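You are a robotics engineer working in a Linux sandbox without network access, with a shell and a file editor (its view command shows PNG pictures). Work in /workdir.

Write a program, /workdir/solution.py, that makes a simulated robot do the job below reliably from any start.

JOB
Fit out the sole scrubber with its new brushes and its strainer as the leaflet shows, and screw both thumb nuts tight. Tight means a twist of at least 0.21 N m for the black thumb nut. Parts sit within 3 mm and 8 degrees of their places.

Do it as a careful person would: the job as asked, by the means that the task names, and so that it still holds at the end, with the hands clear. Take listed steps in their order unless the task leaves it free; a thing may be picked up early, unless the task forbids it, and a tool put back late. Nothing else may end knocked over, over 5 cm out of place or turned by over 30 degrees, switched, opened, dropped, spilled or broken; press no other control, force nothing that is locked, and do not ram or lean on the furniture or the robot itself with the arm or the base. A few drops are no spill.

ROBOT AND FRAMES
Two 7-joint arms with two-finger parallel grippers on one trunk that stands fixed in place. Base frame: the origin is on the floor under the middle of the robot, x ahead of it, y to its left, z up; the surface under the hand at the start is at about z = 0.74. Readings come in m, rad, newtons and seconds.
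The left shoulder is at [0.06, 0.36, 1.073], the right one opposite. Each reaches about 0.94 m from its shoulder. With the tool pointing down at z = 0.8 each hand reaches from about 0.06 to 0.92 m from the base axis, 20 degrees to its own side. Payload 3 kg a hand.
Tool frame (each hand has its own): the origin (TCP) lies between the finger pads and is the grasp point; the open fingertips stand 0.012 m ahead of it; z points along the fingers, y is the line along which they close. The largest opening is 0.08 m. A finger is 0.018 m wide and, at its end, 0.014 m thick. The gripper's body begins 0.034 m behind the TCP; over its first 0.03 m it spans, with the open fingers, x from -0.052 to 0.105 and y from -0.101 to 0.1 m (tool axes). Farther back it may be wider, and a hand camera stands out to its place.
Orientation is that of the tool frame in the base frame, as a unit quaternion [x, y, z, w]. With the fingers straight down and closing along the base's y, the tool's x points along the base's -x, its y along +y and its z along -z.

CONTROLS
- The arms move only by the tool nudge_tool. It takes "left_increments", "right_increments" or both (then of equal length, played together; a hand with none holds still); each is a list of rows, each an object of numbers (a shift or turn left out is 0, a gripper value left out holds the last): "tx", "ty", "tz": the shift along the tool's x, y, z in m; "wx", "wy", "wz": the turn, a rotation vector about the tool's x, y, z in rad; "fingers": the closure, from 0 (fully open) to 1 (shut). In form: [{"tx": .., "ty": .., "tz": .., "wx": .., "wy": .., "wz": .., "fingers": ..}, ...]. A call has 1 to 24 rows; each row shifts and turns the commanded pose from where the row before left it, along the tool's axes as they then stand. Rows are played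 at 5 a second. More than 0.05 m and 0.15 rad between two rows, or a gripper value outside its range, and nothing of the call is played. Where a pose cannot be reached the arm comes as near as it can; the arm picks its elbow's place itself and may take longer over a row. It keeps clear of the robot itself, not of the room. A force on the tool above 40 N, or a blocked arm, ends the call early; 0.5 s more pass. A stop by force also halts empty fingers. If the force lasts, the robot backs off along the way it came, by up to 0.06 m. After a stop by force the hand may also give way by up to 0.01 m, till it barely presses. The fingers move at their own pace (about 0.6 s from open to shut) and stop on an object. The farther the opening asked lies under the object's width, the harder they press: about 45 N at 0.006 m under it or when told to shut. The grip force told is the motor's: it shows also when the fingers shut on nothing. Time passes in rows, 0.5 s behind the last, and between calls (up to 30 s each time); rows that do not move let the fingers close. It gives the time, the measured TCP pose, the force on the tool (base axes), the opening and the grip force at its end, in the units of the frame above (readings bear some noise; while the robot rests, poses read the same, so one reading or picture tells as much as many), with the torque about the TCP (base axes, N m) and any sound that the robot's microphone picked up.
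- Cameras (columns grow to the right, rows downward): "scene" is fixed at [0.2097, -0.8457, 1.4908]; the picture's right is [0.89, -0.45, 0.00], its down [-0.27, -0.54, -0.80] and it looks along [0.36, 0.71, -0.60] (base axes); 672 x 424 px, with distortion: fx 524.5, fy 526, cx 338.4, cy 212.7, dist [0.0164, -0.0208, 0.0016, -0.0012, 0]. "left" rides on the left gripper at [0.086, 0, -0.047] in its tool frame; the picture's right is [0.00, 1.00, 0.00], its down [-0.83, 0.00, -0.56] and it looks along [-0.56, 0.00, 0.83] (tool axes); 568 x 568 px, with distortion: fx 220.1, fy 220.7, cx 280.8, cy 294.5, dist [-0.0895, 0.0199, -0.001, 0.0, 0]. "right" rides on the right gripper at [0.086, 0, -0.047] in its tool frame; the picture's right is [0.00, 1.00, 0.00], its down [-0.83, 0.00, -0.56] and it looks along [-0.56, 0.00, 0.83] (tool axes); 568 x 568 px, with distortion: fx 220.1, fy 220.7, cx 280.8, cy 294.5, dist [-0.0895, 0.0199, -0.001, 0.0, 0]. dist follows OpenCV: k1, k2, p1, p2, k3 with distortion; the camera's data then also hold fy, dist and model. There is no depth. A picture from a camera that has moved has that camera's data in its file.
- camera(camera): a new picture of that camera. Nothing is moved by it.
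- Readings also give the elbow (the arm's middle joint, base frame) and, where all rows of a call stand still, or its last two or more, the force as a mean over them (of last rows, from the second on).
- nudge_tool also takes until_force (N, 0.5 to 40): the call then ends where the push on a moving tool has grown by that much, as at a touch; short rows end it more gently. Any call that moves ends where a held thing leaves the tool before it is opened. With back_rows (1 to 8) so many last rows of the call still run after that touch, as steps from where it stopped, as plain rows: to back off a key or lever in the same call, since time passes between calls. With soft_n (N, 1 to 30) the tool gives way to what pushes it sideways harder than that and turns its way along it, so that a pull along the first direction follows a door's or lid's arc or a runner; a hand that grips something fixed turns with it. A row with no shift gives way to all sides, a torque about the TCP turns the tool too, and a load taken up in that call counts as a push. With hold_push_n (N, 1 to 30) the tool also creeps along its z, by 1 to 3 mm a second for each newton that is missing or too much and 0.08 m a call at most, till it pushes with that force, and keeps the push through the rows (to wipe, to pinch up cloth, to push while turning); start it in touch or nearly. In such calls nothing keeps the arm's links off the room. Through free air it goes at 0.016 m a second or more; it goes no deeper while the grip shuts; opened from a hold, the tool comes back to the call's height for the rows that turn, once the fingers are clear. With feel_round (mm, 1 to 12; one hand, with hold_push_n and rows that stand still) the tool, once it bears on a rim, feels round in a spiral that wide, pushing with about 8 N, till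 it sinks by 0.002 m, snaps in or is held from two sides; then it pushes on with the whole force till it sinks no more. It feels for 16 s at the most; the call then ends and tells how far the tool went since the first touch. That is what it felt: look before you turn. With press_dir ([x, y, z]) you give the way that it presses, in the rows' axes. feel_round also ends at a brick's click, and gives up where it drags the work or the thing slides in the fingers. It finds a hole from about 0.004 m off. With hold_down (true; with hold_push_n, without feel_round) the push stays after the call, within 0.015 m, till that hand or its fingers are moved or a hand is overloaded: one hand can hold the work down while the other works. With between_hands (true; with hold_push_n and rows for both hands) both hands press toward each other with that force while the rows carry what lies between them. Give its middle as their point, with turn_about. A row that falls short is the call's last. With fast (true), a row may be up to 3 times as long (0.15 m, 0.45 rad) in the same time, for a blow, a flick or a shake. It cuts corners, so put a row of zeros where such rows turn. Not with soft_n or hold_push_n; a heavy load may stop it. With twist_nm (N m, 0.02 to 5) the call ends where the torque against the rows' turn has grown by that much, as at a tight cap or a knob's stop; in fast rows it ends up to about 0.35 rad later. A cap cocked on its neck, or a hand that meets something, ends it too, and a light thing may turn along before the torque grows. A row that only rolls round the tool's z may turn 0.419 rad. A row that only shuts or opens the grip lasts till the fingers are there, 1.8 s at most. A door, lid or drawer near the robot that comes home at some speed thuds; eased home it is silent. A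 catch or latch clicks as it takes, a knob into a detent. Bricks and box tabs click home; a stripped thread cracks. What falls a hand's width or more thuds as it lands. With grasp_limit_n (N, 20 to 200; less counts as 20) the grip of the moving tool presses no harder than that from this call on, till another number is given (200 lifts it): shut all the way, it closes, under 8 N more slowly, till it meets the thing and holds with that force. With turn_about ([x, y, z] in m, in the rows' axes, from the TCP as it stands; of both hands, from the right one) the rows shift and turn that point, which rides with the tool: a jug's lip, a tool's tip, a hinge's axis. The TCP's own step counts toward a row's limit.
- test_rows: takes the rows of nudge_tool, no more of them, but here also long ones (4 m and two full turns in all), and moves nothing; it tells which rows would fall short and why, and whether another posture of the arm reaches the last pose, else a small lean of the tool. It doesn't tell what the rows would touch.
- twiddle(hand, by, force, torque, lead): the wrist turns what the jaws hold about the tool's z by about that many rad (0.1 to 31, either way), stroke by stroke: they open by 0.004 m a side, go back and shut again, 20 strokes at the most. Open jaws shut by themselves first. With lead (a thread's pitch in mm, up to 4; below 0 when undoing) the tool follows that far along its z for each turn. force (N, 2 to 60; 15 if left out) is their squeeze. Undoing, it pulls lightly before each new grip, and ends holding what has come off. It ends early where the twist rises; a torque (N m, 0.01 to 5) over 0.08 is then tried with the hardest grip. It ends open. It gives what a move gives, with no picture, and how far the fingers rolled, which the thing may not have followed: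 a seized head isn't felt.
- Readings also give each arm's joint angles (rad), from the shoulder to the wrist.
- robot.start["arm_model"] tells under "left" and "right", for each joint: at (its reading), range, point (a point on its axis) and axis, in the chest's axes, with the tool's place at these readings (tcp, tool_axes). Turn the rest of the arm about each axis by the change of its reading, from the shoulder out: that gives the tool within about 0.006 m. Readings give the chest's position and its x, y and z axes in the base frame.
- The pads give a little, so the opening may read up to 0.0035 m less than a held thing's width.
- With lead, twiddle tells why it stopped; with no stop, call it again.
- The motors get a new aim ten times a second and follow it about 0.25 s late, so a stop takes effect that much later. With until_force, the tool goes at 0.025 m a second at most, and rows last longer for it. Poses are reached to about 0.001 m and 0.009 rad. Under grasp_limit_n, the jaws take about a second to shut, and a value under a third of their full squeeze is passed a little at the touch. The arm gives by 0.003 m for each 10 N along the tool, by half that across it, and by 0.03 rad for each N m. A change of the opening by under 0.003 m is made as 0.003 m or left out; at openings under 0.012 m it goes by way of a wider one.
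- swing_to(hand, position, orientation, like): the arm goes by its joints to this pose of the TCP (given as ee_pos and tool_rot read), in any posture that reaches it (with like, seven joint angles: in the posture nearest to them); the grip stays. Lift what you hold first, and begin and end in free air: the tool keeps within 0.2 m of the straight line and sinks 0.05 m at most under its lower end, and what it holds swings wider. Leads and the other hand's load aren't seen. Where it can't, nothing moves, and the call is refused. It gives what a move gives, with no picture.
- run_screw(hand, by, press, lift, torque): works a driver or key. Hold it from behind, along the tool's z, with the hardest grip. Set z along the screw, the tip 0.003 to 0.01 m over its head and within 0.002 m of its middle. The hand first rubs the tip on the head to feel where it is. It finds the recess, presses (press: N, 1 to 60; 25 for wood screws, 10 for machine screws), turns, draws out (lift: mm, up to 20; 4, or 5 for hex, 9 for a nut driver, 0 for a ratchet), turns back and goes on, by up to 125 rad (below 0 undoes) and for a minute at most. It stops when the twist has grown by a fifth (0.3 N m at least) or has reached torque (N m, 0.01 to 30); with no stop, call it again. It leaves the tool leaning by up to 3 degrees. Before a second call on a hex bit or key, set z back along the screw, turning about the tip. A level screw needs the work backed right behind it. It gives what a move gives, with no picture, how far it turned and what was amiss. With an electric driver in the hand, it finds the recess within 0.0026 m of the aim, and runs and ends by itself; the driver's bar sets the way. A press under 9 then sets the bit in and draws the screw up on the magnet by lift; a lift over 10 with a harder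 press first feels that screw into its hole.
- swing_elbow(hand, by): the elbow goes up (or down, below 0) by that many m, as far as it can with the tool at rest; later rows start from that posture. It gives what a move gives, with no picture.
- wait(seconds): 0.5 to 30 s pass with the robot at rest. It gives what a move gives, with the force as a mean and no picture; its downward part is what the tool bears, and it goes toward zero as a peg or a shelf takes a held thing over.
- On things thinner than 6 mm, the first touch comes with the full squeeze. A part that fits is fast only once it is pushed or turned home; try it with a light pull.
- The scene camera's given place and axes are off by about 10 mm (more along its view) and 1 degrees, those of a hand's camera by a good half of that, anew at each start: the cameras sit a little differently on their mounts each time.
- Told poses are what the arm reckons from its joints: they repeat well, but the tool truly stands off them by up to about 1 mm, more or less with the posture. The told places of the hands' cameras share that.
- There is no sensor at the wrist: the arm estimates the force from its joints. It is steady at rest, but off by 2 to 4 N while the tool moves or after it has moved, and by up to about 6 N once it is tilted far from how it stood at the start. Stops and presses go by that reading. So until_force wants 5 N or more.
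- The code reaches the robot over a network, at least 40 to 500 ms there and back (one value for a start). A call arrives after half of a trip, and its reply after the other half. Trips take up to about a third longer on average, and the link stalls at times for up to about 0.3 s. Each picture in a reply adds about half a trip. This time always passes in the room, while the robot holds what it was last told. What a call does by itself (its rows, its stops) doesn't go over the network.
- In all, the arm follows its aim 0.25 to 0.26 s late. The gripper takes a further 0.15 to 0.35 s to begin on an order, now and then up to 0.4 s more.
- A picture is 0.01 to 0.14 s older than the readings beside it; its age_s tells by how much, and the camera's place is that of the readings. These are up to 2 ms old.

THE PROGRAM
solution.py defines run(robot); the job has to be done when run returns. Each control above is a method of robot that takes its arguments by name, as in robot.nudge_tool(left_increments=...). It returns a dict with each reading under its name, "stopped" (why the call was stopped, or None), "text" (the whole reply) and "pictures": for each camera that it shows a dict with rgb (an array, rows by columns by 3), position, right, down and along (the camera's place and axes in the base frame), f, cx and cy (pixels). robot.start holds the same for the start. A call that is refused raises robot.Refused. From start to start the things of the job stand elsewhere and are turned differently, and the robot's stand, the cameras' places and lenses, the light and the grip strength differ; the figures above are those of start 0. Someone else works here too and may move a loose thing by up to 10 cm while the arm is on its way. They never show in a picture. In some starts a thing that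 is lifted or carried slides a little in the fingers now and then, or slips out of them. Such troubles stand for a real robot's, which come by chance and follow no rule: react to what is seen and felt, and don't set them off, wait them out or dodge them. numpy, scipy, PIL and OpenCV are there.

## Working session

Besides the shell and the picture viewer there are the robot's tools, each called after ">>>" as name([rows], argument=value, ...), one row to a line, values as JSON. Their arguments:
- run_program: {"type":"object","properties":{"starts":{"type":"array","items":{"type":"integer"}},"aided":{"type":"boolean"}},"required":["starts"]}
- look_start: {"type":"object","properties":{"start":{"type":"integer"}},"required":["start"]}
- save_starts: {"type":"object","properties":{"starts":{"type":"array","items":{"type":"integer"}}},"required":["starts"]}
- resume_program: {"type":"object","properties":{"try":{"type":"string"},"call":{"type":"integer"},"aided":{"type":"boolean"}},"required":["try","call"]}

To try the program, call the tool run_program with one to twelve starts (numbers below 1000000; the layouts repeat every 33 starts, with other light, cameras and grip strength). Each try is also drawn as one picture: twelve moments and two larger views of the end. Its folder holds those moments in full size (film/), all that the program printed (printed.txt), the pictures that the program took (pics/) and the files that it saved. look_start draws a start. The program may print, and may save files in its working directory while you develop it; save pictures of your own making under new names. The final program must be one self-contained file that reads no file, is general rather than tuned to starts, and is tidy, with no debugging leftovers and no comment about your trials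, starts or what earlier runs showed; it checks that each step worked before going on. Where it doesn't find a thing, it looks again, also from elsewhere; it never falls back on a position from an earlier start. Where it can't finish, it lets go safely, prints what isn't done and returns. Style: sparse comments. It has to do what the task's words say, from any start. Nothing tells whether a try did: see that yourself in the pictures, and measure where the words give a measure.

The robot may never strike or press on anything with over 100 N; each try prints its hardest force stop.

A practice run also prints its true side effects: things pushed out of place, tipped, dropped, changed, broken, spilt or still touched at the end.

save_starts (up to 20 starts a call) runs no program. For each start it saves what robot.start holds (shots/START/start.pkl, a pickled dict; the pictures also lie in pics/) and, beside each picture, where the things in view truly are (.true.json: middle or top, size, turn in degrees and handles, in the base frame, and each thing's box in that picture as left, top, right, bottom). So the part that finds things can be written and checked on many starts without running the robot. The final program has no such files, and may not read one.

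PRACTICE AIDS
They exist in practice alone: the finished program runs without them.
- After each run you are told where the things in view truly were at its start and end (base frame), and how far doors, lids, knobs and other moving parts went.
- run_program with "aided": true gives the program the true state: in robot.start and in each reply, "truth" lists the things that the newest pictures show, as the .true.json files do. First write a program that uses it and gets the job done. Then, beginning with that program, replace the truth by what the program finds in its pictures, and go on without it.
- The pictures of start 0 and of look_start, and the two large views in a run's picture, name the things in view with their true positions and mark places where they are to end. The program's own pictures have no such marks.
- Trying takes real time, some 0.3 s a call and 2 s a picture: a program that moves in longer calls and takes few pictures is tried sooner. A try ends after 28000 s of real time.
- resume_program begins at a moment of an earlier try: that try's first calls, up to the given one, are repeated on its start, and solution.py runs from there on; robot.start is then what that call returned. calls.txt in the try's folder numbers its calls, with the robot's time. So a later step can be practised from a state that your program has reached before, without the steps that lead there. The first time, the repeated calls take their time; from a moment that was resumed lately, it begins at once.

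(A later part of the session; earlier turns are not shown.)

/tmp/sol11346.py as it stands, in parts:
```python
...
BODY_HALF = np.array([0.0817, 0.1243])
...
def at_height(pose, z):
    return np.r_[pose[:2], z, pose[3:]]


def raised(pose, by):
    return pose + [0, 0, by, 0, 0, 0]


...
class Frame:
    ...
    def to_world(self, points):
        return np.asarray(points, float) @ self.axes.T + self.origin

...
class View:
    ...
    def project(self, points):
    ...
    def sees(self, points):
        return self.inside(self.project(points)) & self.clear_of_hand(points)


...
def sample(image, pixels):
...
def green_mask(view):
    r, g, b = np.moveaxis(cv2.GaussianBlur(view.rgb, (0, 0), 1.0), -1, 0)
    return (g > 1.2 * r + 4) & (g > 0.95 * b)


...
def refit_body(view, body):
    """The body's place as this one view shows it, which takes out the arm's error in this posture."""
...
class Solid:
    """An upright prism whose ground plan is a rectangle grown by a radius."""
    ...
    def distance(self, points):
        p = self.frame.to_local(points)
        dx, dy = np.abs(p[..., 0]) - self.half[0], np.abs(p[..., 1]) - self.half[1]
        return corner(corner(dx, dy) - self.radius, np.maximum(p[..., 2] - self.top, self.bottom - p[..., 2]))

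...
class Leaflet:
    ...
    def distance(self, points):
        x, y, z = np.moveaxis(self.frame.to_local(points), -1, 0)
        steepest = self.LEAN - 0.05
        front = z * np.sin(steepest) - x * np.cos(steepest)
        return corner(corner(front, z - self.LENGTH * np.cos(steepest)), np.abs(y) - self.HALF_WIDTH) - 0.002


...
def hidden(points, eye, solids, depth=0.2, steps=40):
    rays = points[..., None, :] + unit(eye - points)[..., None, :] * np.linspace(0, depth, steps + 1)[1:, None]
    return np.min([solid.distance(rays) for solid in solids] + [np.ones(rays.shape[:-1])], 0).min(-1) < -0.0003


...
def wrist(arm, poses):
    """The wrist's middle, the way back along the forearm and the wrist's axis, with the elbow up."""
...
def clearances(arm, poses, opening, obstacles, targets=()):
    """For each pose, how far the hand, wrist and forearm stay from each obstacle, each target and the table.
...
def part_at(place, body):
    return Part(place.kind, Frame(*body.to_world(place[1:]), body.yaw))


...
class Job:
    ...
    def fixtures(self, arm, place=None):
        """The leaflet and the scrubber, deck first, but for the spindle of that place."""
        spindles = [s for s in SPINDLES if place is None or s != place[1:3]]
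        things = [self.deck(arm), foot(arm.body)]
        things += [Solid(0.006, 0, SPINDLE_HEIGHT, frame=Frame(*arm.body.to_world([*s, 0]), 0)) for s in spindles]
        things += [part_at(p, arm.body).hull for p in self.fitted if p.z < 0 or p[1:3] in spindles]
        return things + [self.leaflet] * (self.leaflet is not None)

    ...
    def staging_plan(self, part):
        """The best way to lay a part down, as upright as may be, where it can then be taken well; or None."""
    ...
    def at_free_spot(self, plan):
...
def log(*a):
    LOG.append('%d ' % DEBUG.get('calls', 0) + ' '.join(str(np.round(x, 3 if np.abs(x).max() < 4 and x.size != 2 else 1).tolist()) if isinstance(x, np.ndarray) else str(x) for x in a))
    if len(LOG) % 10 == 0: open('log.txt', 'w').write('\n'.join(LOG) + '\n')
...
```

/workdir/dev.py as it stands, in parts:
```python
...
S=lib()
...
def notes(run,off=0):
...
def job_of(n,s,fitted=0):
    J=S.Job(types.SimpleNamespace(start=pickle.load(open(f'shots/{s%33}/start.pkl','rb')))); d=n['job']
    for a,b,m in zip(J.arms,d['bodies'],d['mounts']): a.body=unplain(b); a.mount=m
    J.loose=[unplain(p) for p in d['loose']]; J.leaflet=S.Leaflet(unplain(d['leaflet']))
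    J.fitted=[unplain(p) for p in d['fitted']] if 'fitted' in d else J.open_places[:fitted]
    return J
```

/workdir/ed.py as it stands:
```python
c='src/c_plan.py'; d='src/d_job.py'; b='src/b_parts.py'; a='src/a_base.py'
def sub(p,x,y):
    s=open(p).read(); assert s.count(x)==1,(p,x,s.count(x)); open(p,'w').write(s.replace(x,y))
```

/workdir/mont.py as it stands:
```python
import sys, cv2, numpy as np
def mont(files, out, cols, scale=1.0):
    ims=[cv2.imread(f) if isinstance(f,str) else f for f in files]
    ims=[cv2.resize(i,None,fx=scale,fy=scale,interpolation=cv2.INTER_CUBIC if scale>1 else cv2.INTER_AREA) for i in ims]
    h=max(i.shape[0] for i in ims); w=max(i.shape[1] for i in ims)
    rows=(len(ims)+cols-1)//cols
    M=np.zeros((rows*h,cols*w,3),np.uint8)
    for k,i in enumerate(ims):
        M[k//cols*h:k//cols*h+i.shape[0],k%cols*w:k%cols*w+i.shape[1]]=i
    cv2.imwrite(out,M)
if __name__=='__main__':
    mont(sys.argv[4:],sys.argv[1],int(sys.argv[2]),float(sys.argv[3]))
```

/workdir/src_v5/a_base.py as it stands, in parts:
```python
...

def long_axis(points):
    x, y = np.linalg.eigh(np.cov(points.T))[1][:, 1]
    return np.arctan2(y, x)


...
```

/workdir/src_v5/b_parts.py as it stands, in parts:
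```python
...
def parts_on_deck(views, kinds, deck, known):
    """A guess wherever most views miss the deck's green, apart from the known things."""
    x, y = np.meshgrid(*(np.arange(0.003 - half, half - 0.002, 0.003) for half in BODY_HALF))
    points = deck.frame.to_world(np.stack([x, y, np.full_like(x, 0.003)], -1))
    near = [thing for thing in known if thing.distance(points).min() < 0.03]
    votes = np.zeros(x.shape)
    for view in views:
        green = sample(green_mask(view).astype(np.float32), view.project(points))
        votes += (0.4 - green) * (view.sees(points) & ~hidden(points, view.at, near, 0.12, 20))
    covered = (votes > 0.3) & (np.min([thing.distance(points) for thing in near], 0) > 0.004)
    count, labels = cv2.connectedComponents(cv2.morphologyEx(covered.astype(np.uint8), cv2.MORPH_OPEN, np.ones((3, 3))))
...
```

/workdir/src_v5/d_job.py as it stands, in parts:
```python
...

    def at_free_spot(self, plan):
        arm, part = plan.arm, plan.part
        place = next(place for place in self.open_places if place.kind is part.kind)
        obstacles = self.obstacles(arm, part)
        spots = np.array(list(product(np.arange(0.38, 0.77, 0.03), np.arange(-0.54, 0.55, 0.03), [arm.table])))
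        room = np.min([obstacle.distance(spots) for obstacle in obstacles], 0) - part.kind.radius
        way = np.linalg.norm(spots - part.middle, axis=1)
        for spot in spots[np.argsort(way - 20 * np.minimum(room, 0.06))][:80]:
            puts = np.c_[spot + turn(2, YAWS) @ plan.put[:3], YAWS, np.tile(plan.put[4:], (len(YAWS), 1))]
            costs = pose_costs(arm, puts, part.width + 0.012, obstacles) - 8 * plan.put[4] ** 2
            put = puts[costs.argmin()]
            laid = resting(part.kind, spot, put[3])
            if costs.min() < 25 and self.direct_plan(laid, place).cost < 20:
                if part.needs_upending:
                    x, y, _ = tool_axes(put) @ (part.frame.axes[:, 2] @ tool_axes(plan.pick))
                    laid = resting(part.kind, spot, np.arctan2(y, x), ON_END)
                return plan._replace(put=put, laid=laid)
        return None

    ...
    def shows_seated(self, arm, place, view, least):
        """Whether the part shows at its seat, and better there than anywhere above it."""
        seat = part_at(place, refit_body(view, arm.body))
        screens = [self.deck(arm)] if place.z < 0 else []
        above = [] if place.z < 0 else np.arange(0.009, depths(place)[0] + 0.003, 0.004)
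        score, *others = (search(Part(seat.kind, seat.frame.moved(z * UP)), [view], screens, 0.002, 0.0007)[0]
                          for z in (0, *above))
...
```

```bash
cd /workdir && python - <<'EOF'
from ed import *
sub(d,'''        """Whether the part shows at its seat, and better there than anywhere above it."""
        seat = part_at(place, refit_body(view, arm.body))
''','''        """Whether the part hides the green at its seat, and shows better there than anywhere above it."""
        seat = part_at(place, refit_body(view, arm.body))
        if greenness(view, seat.frame.to_world(place.kind.face)).mean() > 0.25:
#D            log(' green')
            return False
''')
sub(a,'''def long_axis(points):''','''def greenness(view, points):
    return sample(green_mask(view).astype(np.float32), view.project(points))


def long_axis(points):''')
sub(b,'''        green = sample(green_mask(view).astype(np.float32), view.project(points))
        votes += (0.4 - green) * (view.sees(points) & ~hidden(points, view.at, near, 0.12, 20))
''','''        votes += (0.4 - greenness(view, points)) * (view.sees(points) & ~hidden(points, view.at, near, 0.12, 20))
''')
EOF
grep -n "" runs/041_start177/log.txt | sed -n 1,62p | cut -c1-330; cat src/c_plan.py
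```

```text
1:20 cal left [2.2, 3.3, -6.6, -3.9, -6.5, 12.6] [0.615, 0.151, 0.79] -0.0032 True
2:40 cal right [-3.2, 1.8, -6.5, -3.8, -9.6, 3.5] [0.616, 0.149, 0.79] -0.0011 True
3:77 survey 18 of 19
4:77 strainer left 1.1 [0.753, 0.138, 0.766, -0.349, 0.087, 0.0] [0.557, 0.152, 0.804, -1.047, 0.087, 0.0] Place
5:80  look 0.37 [0.1, 0.7] q [-0.0, 0.9, 0.5, 1.3, -0.4, 1.1, 0.2] w 19
6:85  gap -0.1 [-1.3, 0.9, -0.633] 22.9
7:87   SOUND heard: thud
8:87   STOP stopped in row 6 (left hand): the held thing left the tool; the commanded pose is now the measured one
9:87   TRAVEL stopped in row 6 (left hand): the held thing left the tool; the commanded pose is now the measured one [0.752, 0.139, 0.946, -0.352, 0.089, -0.002] [0.557, 0.152, 0.98, -1.047, 0.087, 0.0]
10:89  MISHAP it slipped from the fingers
11:142  inspect strainer [1033.7, 408.8, 740.0] 0:0.00 true []
12:142  inspect strainer [1035.5, 460.2, 740.0] 0:0.00 true []
13:142  inspect strainer [1035.0, 599.5, 740.0] 0:0.00 true []
14:142  inspect strainer [1041.3, -289.4, 740.0] 0:0.00 true []
15:142  inspect strainer [722.8, 237.5, 740.0] 115:0.11 true []
16:142  inspect strainer [833.3, 126.9, 740.0] 115:0.24 true []
17:142 survey 19 of 19 ('strainer', 115)
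18:142 strainer left 86.9 [0.818, 0.124, 0.76, 0.176, 0.0, 0.0] [0.767, 0.135, 0.796, -1.396, -0.96, 0.0] STAGE
19:146  SURPRISE 0.28 [3.1, 0.4]
20:155  look 0.24 [3.3, 0.6] q [0.2, 1.1, 0.2, 0.8, -0.2, 1.2, 0.6] w 6
21:160  gap -1.5 [1.451, -0.971, 3.743] 23.1
22:165   STOP stopped in row 10 (left hand): the arm was blocked (forearm on something outside); the commanded pose is now the measured one
23:165  laid [3.1, 3.0, 7.1, -1.9, -2.7, 8.9]
24:169   unwind [-0.716, 1.278, 1.171, 1.641, -0.23, 0.545, -1.347]
25:222  inspect strainer [790.8, 126.7, 739.8] 180:0.33 true []
26:222  inspect strainer [1035.0, 406.6, 740.0] 0:0.00 true []
27:222  inspect strainer [1034.6, 576.4, 740.0] 0:0.00 true []
28:222  inspect strainer [715.9, 170.3, 740.0] 115:0.13 true []
29:222  inspect strainer [1034.6, 457.4, 740.0] 0:0.00 true []
30:222 survey 19 of 19 ('strainer', 180)
31:222 strainer left 147.2 [0.788, 0.129, 0.769, -0.698, -0.262, -0.14] [0.437, 0.076, 0.776, -1.745, 1.222, 0.0] STAGE
32:226  look 0.33 [-0.9, -0.2] q [-0.1, 0.9, 0.5, 1.4, -0.2, 0.7, -0.4] w 29
33:231  gap -0.7 [-0.427, -0.21, 1.085] 23.1
34:236  laid [-0.476, 0.016, 0.742, 0.102, 1.945, 0.453]
35:298  inspect strainer [451.0, 88.5, 739.8] 89:0.32 true []
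36:298  inspect strainer [1036.3, 601.1, 740.0] 0:0.00 true []
37:298  inspect strainer [1035.9, 397.2, 740.0] 0:0.00 true []
38:298  inspect strainer [1035.7, 462.5, 740.0] 0:0.00 true []
39:298  inspect strainer [699.1, 158.4, 740.0] 89:0.15 true []
40:298  inspect strainer [729.7, 166.0, 740.0] 115:0.06 true []
41:298 survey 19 of 19 ('strainer', 89)
42:298 strainer left 12.5 [0.45, 0.087, 0.761, -1.851, -0.393, 0.14] [0.438, 0.054, 0.757, -1.92, 0.916, 0.0] STAGE
43:301  look 0.34 [-0.4, -0.6] q [-0.3, 0.2, 0.9, 2.6, 0.7, 0.2, -2.0] w 42
44:306  gap -1.1 [0.352, 0.122, 0.275] 23.1
45:309  laid [0.7, 0.0, 0.6, 4.4, 2.3, 2.5]
46:313   unwind [-1.166, -0.911, 2.059, 2.128, 0.019, 1.054, -1.054]
47:366  inspect strainer [1034.8, 608.3, 740.0] 0:0.00 true []
48:366  inspect strainer [1036.8, 470.2, 740.0] 0:0.00 true []
49:366  inspect strainer [1037.2, 398.0, 740.0] 0:0.00 true []
50:366  inspect strainer [442.1, 62.6, 739.8] 0:0.49 true []
51:366  inspect strainer [1044.0, -305.4, 740.0] 0:0.00 true []
52:366  inspect strainer [727.8, 155.1, 740.0] 115:0.10 true []
53:366 survey 19 of 19
54:366 strainer left 0.0 [0.442, 0.063, 0.765, -0.175, 0.0, 0.0] [0.557, 0.152, 0.803, -0.175, 0.0, 0.0] Place
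55:369  look 0.47 [0.2, 0.5] q [0.1, 0.2, 0.5, 2.5, -0.2, 0.5, 0.6] w 14
56:374  gap -0.1 [0.3, 0.4, 0.205] 22.7
57:378  body [-0.8, -0.6] -0.0035 q [-0.1, 0.1, 0.5, 2.2, -0.1, 0.8, 0.3] w 5
58:382  in [0.0, 0.0] [0.397, -0.699, 0.8] 5 [2.0, -0.3, -0.3]
59:389  seated 0.48 0.00
60:389 red strip brush left 0.6 [0.787, 0.204, 0.772, 0.094, 0.087, 0.0] [0.671, 0.176, 0.809, -0.003, 0.087, 0.0] Place
61:392  look 0.59 [1.8, 0.7] q [-0.0, 0.9, 0.3, 1.2, -0.3, 1.2, 0.4] w 12
62:397  gap -1.1 [-0.667, -0.202, -0.504] 22.9


# ---------------------------------------------------------------- choosing grasps

FOREARM, UPPER_ARM, STRETCH, FOLDED = 0.393, 0.327, 0.717, 0.215
WRIST_BACK, WRIST_ASIDE = 0.207, 0.088
TWIST_RANGE = (-3.3, 1.75)
YAWS = np.radians(np.arange(-230, 231, 10))
TILTS = np.radians(np.arange(-35, 56, 2.5))
SETTING_TILTS = np.radians(np.arange(-55, 71, 2.5))
# Round the wrist: back along the forearm, inward along the wrist's axis, radius.
WRIST_BALLS = np.array([(0, 0, 0.052), (0, 0.04, 0.05), (0, 0.08, 0.05), (-0.04, 0, 0.05), (0.05, 0.08, 0.045),
                        (0.1, 0.07, 0.045), (0.15, 0.05, 0.05), (0.2, 0.02, 0.06)])


def hand_balls(opening):
    """Balls (x, y, z, radius) that fill the fingers, the gripper and its camera, in the tool frame."""
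    balls = [(x, side * (opening / 2 + y), z, 0.004) for x, side in product((-0.005, 0.005), (-1, 1))
             for y, z in ((0.004, 0.008), (0.01, 0.008), (0.011, 0.0), (0.013, -0.008), (0.018, -0.018))]
    for y, z in product(np.linspace(-0.093, 0.093, 17), (-0.045, -0.066, -0.09)):
        bulge = 0.009 + 0.2 * (1 - abs(y) / 0.1) * (-0.034 - z)
        balls += [(bulge, y, z, 0.012), (-bulge, y, z, 0.012)]
    balls += [(0.091, y, -0.064, 0.016) for y in (-0.015, 0.015)]
    balls += [(0.07, 0, -0.08, 0.02), (0.045, 0, -0.095, 0.02)]
    balls += [(-0.043, y, -0.051, 0.011) for y in (-0.01, 0.01)]
    balls += [(-0.045, y, -0.13, 0.03) for y in (-0.045, 0, 0.045)]
    balls += [(0, 0, z, 0.048) for z in (-0.14, -0.18, -0.22)]
    return np.array(balls)


def wrist(arm, poses):
    """The wrist's middle, the way back along the forearm and the wrist's axis, with the elbow up."""
    fingers = tool_axes(poses)[..., 2]
    top = poses[..., :3] - WRIST_BACK * fingers
    back, aside = unit(arm.shoulder - top), turn(2, arm.bearing(poses))[..., 1]
    for _ in range(2):
        axis = np.cross(fingers, back)
        axis = -unit(axis + aside * np.maximum(0.1 - (axis * aside).sum(-1, keepdims=True), 0))
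        middle = top + WRIST_ASIDE * np.cross(fingers, axis)
        span, line = np.linalg.norm(arm.shoulder - middle, axis=-1, keepdims=True), unit(arm.shoulder - middle)
        bend = np.arccos(np.clip((FOREARM ** 2 + span ** 2 - UPPER_ARM ** 2) / (2 * FOREARM * span), -1, 1)) + 0.2
        back = np.cos(bend) * line + np.sin(bend) * unit(UP - line * line[..., 2:])
    return middle, back, arm.side * axis


def stretch(arm, poses):
    return np.linalg.norm(wrist(arm, poses)[0] - arm.shoulder, axis=-1)


def within_reach(arm, pose):
    pose = np.array(pose, float)
    for _ in range(3):
        pose[:2] += max(stretch(arm, pose) - STRETCH + 0.005, 0) * unit(arm.shoulder[:2] - pose[:2])
    return pose


def clearances(arm, poses, opening, obstacles, targets=()):
    """For each pose, how far the hand, wrist and forearm stay from each obstacle, each target and the table.

    The fingers may come as near to the last two as they like. The straighter the wrist, the farther
    it swings aside with the elbow, so the wider it is taken to be.
    """
    hand, axes = hand_balls(opening), tool_axes(poses)
    middle, back, inward = (v[:, None] for v in wrist(arm, poses))
    bend = np.linalg.norm(np.cross(axes[:, None, :, 2], back), axis=-1, keepdims=True)
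    swing = 0.02 * (1 / np.maximum(bend, 0.3) - 1) * np.sign(WRIST_BALLS[:, 1:2] - 0.04)
    centres = np.concatenate([poses[:, None, :3] + hand[:, :3] @ axes.transpose(0, 2, 1),
                              middle + WRIST_BALLS[:, :1] * back + (WRIST_BALLS[:, 1:2] + swing) * inward], 1)
    radii = np.r_[hand[:, 3], WRIST_BALLS[:, 2]]
    room = np.ones((len(poses), len(obstacles) + len(targets) + 1))
    for k, obstacle in enumerate(obstacles):
        near = obstacle.distance(poses[:, :3]) < (0.25 if obstacle.highest < arm.table + 0.06 else 0.5)
        room[near, k] = (obstacle.distance(centres[near]) - radii).min(1)
    centres, radii = centres[:, radii > 0.01], radii[radii > 0.01]
    for k, target in enumerate(targets, len(obstacles)):
        room[:, k] = (target.distance(centres) - radii).min(1)
    room[:, -1] = (centres[..., 2] - radii - arm.table).min(1)
    return room


def excess(value, scale):
    return (np.maximum(value, 0) / scale) ** 2


def pose_costs(arm, poses, opening, obstacles, targets=()):
    """What speaks against each pose; infinite where it is out of reach or touches something."""
    flat = poses.reshape(-1, 6)
    twist = arm.side * (flat[:, 3] - arm.bearing(flat))
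    span = np.maximum(stretch(arm, flat), stretch(arm, raised(flat, LOOK_HEIGHT)))
    middle, back, _ = wrist(arm, flat)
    fingers, (outward, aside, _) = tool_axes(flat)[..., 2], turn(2, arm.bearing(flat)).transpose(2, 0, 1)
    bend = (np.cross(fingers, back) * aside).sum(1)
    lean = np.maximum((fingers * outward).sum(1), np.abs((fingers * aside).sum(1)))
    fit = ((span < STRETCH) & (np.linalg.norm((middle - arm.shoulder)[:, :2], axis=1) > FOLDED) & (bend > -0.2)
           & (lean < 0.85) & (twist > TWIST_RANGE[0]) & (twist < TWIST_RANGE[1]))
    room = np.zeros((len(flat), len(obstacles) + len(targets) + 1))
    room[fit] = clearances(arm, flat[fit], opening, obstacles, targets)
    costs = (3 * excess(0.016 - room, 0.01).sum(1) + excess(0.005 - room, 0.001).sum(1) + excess(span - 0.68, 0.025)
             + excess(0.1 - bend, 0.15) + 0.1 * twist ** 2 + flat[:, 3:] ** 2 @ [0.3, 8, 60])
#D    DEBUG['room'] = room
    return np.where(room.min(1) > 0.0015, costs, np.inf).reshape(poses.shape[:-1])


def share_hidden(poses, part, things):
    """How much of the part the things hide from the hand's camera."""
    near = [thing for thing in things if thing.distance(part.middle) < 0.1]
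    eyes = poses[..., :3] + tool_axes(poses) @ CAMERA_AT
    points = part.frame.to_world(part.kind.points[::len(part.kind.points) // 7]) + MM * UP
    return np.mean([hidden(point, eyes, near, 0.12, 15) for point in points], 0)


def exact_grasps(kind):
    """Rows of (offset along the part, tilt, roll) that hold a part well enough to fit it."""
    offsets = [0.0] if kind.round else np.linspace(-0.036, 0.036, 13)
    return np.array(list(product(offsets, [0.0] if kind is NUT else TILTS[::2], [0.0])))


def rough_grasps(part):
    """Rows as above that will do for moving a part on the table."""
    if part.kind is STRIP and part.frame.lie is not ON_END:
        offsets = np.linspace(-0.036, 0.036, 7)
    else:
        offsets = np.linspace(-1, 1, 3) * (0.007 if part.on_side else part.kind.radius / 4)
    rolls = 0.14 * (np.arange(-1, 2) if part.any_yaw else np.arange(-2, 3))
    return np.array(list(product(offsets, TILTS, rolls)))


def grip_poses(part, grasps):
    """For each grasp, the tool's poses at every yaw that the part allows."""
    kind, frame = part.kind, part.frame
    yaws = YAWS if part.any_yaw else wrap(frame.yaw, np.pi) + np.pi * np.arange(-1, 2)
    offset, tilt, roll, yaw = np.broadcast_arrays(*grasps.T[..., None], yaws)
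    x, y, z = frame.to_world(kind.grip_height * UP) if part.upright else frame.to_world(kind.waist * UP) + 0.004 * UP
    z = np.maximum(z + 0.02 * (frame.lie is ON_END),
                   part.spot[2] + 0.0135 + (part.width / 2 + 0.02) * np.abs(np.sin(roll)))
    tips = 0.012 * (np.cos(tilt) - 1) + 0.009 * np.abs(np.sin(tilt))
    return np.stack([x + offset * np.cos(yaw), y + offset * np.sin(yaw), z + tips, yaw, tilt, roll], -1)


def setting_down(part, pick):
    """The tilt that best sets the part upright once it is taken so, without letting it fall far.

    Returns (cost, the tool's pose at no yaw with the part's middle over a spot at the origin).
    """
    kind, grip = part.kind, tool_axes(pick * [0, 0, 0, 1, 1, 0])
    tilts = pick[4:5] if part.upright else SETTING_TILTS
    attitudes = turn(1, tilts) @ DOWN
    heights = attitudes[:, 2]
    upness = heights @ (part.frame.axes[:, 0 if part.needs_upending else 2] @ grip)
    lean = np.arccos(np.clip(np.abs(upness) if kind.reversible or part.needs_upending else upness, -1, 1))
    standing = -(heights @ ((part.frame.to_world(kind.points) - pick[:3]) @ grip).T).min(1)
    hand = hand_balls(OPEN)
    lowest = np.maximum(standing, (hand[:, 3] + 0.002 - heights @ hand[:, :3].T).max(1))
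    costs = (lean / 0.15) ** 2 + (lowest - standing) / 0.0015 + 3 * tilts ** 2
    k = costs.argmin()
    x, y, _ = attitudes[k] @ ((pick[:3] - part.middle) @ grip)
    return costs[k], np.array([x, y, lowest[k], 0, tilts[k], 0])
```

```bash
cd /workdir && cat t13.py; cat build.py; cat mkexp.py; grep -h STAGE runs/0{28,29,30,31,35,38,41}_*/log.txt | awk -F'[][]' '{print $4}' | awk -F, '{printf "%.2f %.2f tilt %.0f\n",$1,$2,$5*57.3}' | sort | uniq -c | head -70
```

```text
# dry run of the whole plan on all true layouts
from t11 import *
from sim import dry
for s in (map(int,sys.argv[1:]) if sys.argv[1:] else range(33)):
    J=job(s); have=[p.kind for p in J.loose]
    for k in set(S.KIT):
        for i in range(S.KIT.count(k)-have.count(k)):
            J.loose.append(S.resting(k,np.array([0.42+0.08*i,0.6 if k is S.NUT else -0.62,0.74])))
    dry(J,s)
import sys,glob,re
def build(debug):
    src=''.join(open(f).read() for f in sorted(glob.glob('/workdir/src/[a-z]_*.py')))
    if debug: return re.sub(r'(?m)^#D','',src)+open('/workdir/src/dbg.py').read()
    return re.sub(r'(?m)^#D.*\n','',src)
if __name__=='__main__':
    s=build('final' not in sys.argv); compile(s,'solution.py','exec'); open('/workdir/solution.py','w').write(s); print(len(s.splitlines()),'lines')
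import sys
from build import build
s=build(True)+open(sys.argv[1]).read(); compile(s,'x','exec'); open('/workdir/solution.py','w').write(s)
      2 0.40 -0.33 tilt 0
      1 0.40 0.03 tilt -3
      1 0.40 0.15 tilt -5
      1 0.41 0.15 tilt -3
      2 0.41 0.18 tilt 0
      1 0.43 0.15 tilt -5
      1 0.44 0.05 tilt 52
      1 0.44 0.08 tilt 70
      1 0.44 0.39 tilt 12
      1 0.47 0.37 tilt -8
      2 0.50 0.10 tilt 70
      1 0.65 -0.22 tilt -15
      2 0.65 0.18 tilt -15
      2 0.65 0.30 tilt -3
      1 0.66 -0.23 tilt -15
      1 0.67 0.09 tilt 0
      3 0.68 -0.18 tilt -12
      1 0.68 0.18 tilt 52
      1 0.70 -0.18 tilt 70
      2 0.71 -0.18 tilt 10
      3 0.71 -0.18 tilt 15
      1 0.71 0.49 tilt 70
      1 0.73 0.18 tilt -30
      1 0.76 0.27 tilt -25
      2 0.77 -0.03 tilt -15
      2 0.77 -0.21 tilt -15
      2 0.77 -0.33 tilt -12
      1 0.77 -0.42 tilt -28
      3 0.77 0.12 tilt 10
      1 0.77 0.14 tilt -55
      1 0.77 0.24 tilt -5
      1 0.77 0.30 tilt -10
```

```bash
cd /workdir && cat > t22.py <<'EOF'
from dev import *
from scipy.spatial.transform import Rotation
NS=notes('041_start177'); n=[m for m in NS if m['label']=='survey'][1]
J=job_of(n,177); arm=J.arms[0]
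st=J.robot.start
def joint(k,q):
    m=st['arm_model']['left']; p=np.array(m['point'][k],float)
    for j in range(k-1,-1,-1):
        p=Rotation.from_rotvec(np.array(m['axis'][j])*(q[j]-m['at'][j])).apply(p-m['point'][j])+m['point'][j]
    return p+st['chest position']
q=[-0.716, 1.278, 1.171, 1.641, -0.23, 0.545, -1.347]
print([joint(k,q) for k in range(7)])
put=np.array([0.767, 0.135, 0.796, -1.396, -0.96, 0.0])
for z in (0,0.1): print(S.wrist(arm,S.raised(put,z)))
print(J.leaflet.frame.origin, J.leaflet.frame.yaw, arm.body.origin)
print(S.clearances(arm,put[None],0.04,J.fixtures(arm)))
EOF
python t22.py; sed -n 160,170p runs/041_start177/calls.txt
```

```text
[array([0.06 , 0.36 , 1.073]), array([0.06 , 0.36 , 1.073]), array([0.288, 0.559, 1.164]), array([0.345, 0.507, 1.133]), array([0.653, 0.301, 1.004]), array([0.653, 0.301, 1.004]), array([0.756, 0.219, 0.96 ])]
(array([0.678, 0.258, 0.962]), array([-0.677,  0.112,  0.727]), array([ 0.734, -0.365,  0.572]))
(array([0.674, 0.26 , 1.059]), array([-0.756,  0.124,  0.643]), array([ 0.681, -0.346,  0.645]))
[0.851 0.131 0.74 ] -0.0031826240001431748 [0.615 0.151 0.79 ]
[[0.012 0.022 0.007 0.07  0.016 0.002]]
160 350.6 s camera
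161 352.0 s nudge_tool
162 357.8 s nudge_tool
163 360.9 s nudge_tool
164 363.9 s nudge_tool
165 366.9 s nudge_tool
166 368.3 s wait
167 368.6 s camera
168 370.3 s nudge_tool
169 372.3 s nudge_tool
170 377.5 s nudge_tool
```

```bash
cd /workdir && python - <<'EOF'
from ed import *
sub(d,'''    def at_free_spot(self, plan):
        arm, part = plan.arm, plan.part
''','''    def at_free_spot(self, plan):
        """The plan at a spot with room; a steeply tilted hand has its forearm low and keeps off the scrubber."""
        arm, part = plan.arm, plan.part
''')
sub(d,'''        room = np.min([obstacle.distance(spots) for obstacle in obstacles], 0) - part.kind.radius
''','''        if abs(plan.put[4]) > 0.6:
            scrubber = Solid(0.04, -1, 0, BODY_HALF, arm.body)
            spots = spots[~hidden(spots, at_height(arm.shoulder, arm.table), [scrubber], 0.3)]
        room = np.min([obstacle.distance(spots) for obstacle in obstacles], 0) - part.kind.radius
''')
EOF
cat > t23.py <<'EOF'
from dev import *
import time
for run in ('041_start177','041_start167'):
  for n in [m for m in notes(run) if m['label']=='survey']:
    J=job_of(n,int(run[-3:]))
    for p in J.loose:
        if not p.upright:
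            t=time.time(); pl=J.staging_plan(p); print(run,p.kind.name,p.spot,pl.arm.name,'%.0f'%pl.cost,pl.pick,pl.put,'%.1fs'%(time.time()-t))
EOF
python t23.py; python build.py
```

```text
041_start177 strainer [0.833 0.127 0.74 ] left 87 [0.818 0.124 0.76  0.176 0.    0.   ] [ 0.77   0.345  0.796 -1.571 -0.96   0.   ] 0.2s
041_start177 strainer [0.791 0.127 0.74 ] left 147 [ 0.788  0.129  0.769 -0.698 -0.262 -0.14 ] [ 0.437  0.076  0.776 -1.745  1.222  0.   ] 1.3s
041_start177 strainer [0.451 0.089 0.74 ] left 13 [ 0.45   0.087  0.761 -1.851 -0.393  0.14 ] [ 0.438  0.054  0.757 -1.92   0.916  0.   ] 0.4s
041_start167 thumb nut [0.495 0.089 0.74 ] right 104 [ 0.491  0.09   0.757 -0.175 -0.567  0.   ] [0.497 0.097 0.776 1.92  1.222 0.   ] 3.4s
041_start167 thumb nut [0.51  0.064 0.74 ] right 104 [ 0.506  0.064  0.757 -0.175 -0.567  0.   ] [0.497 0.097 0.776 1.92  1.222 0.   ] 3.6s
1467 lines
```

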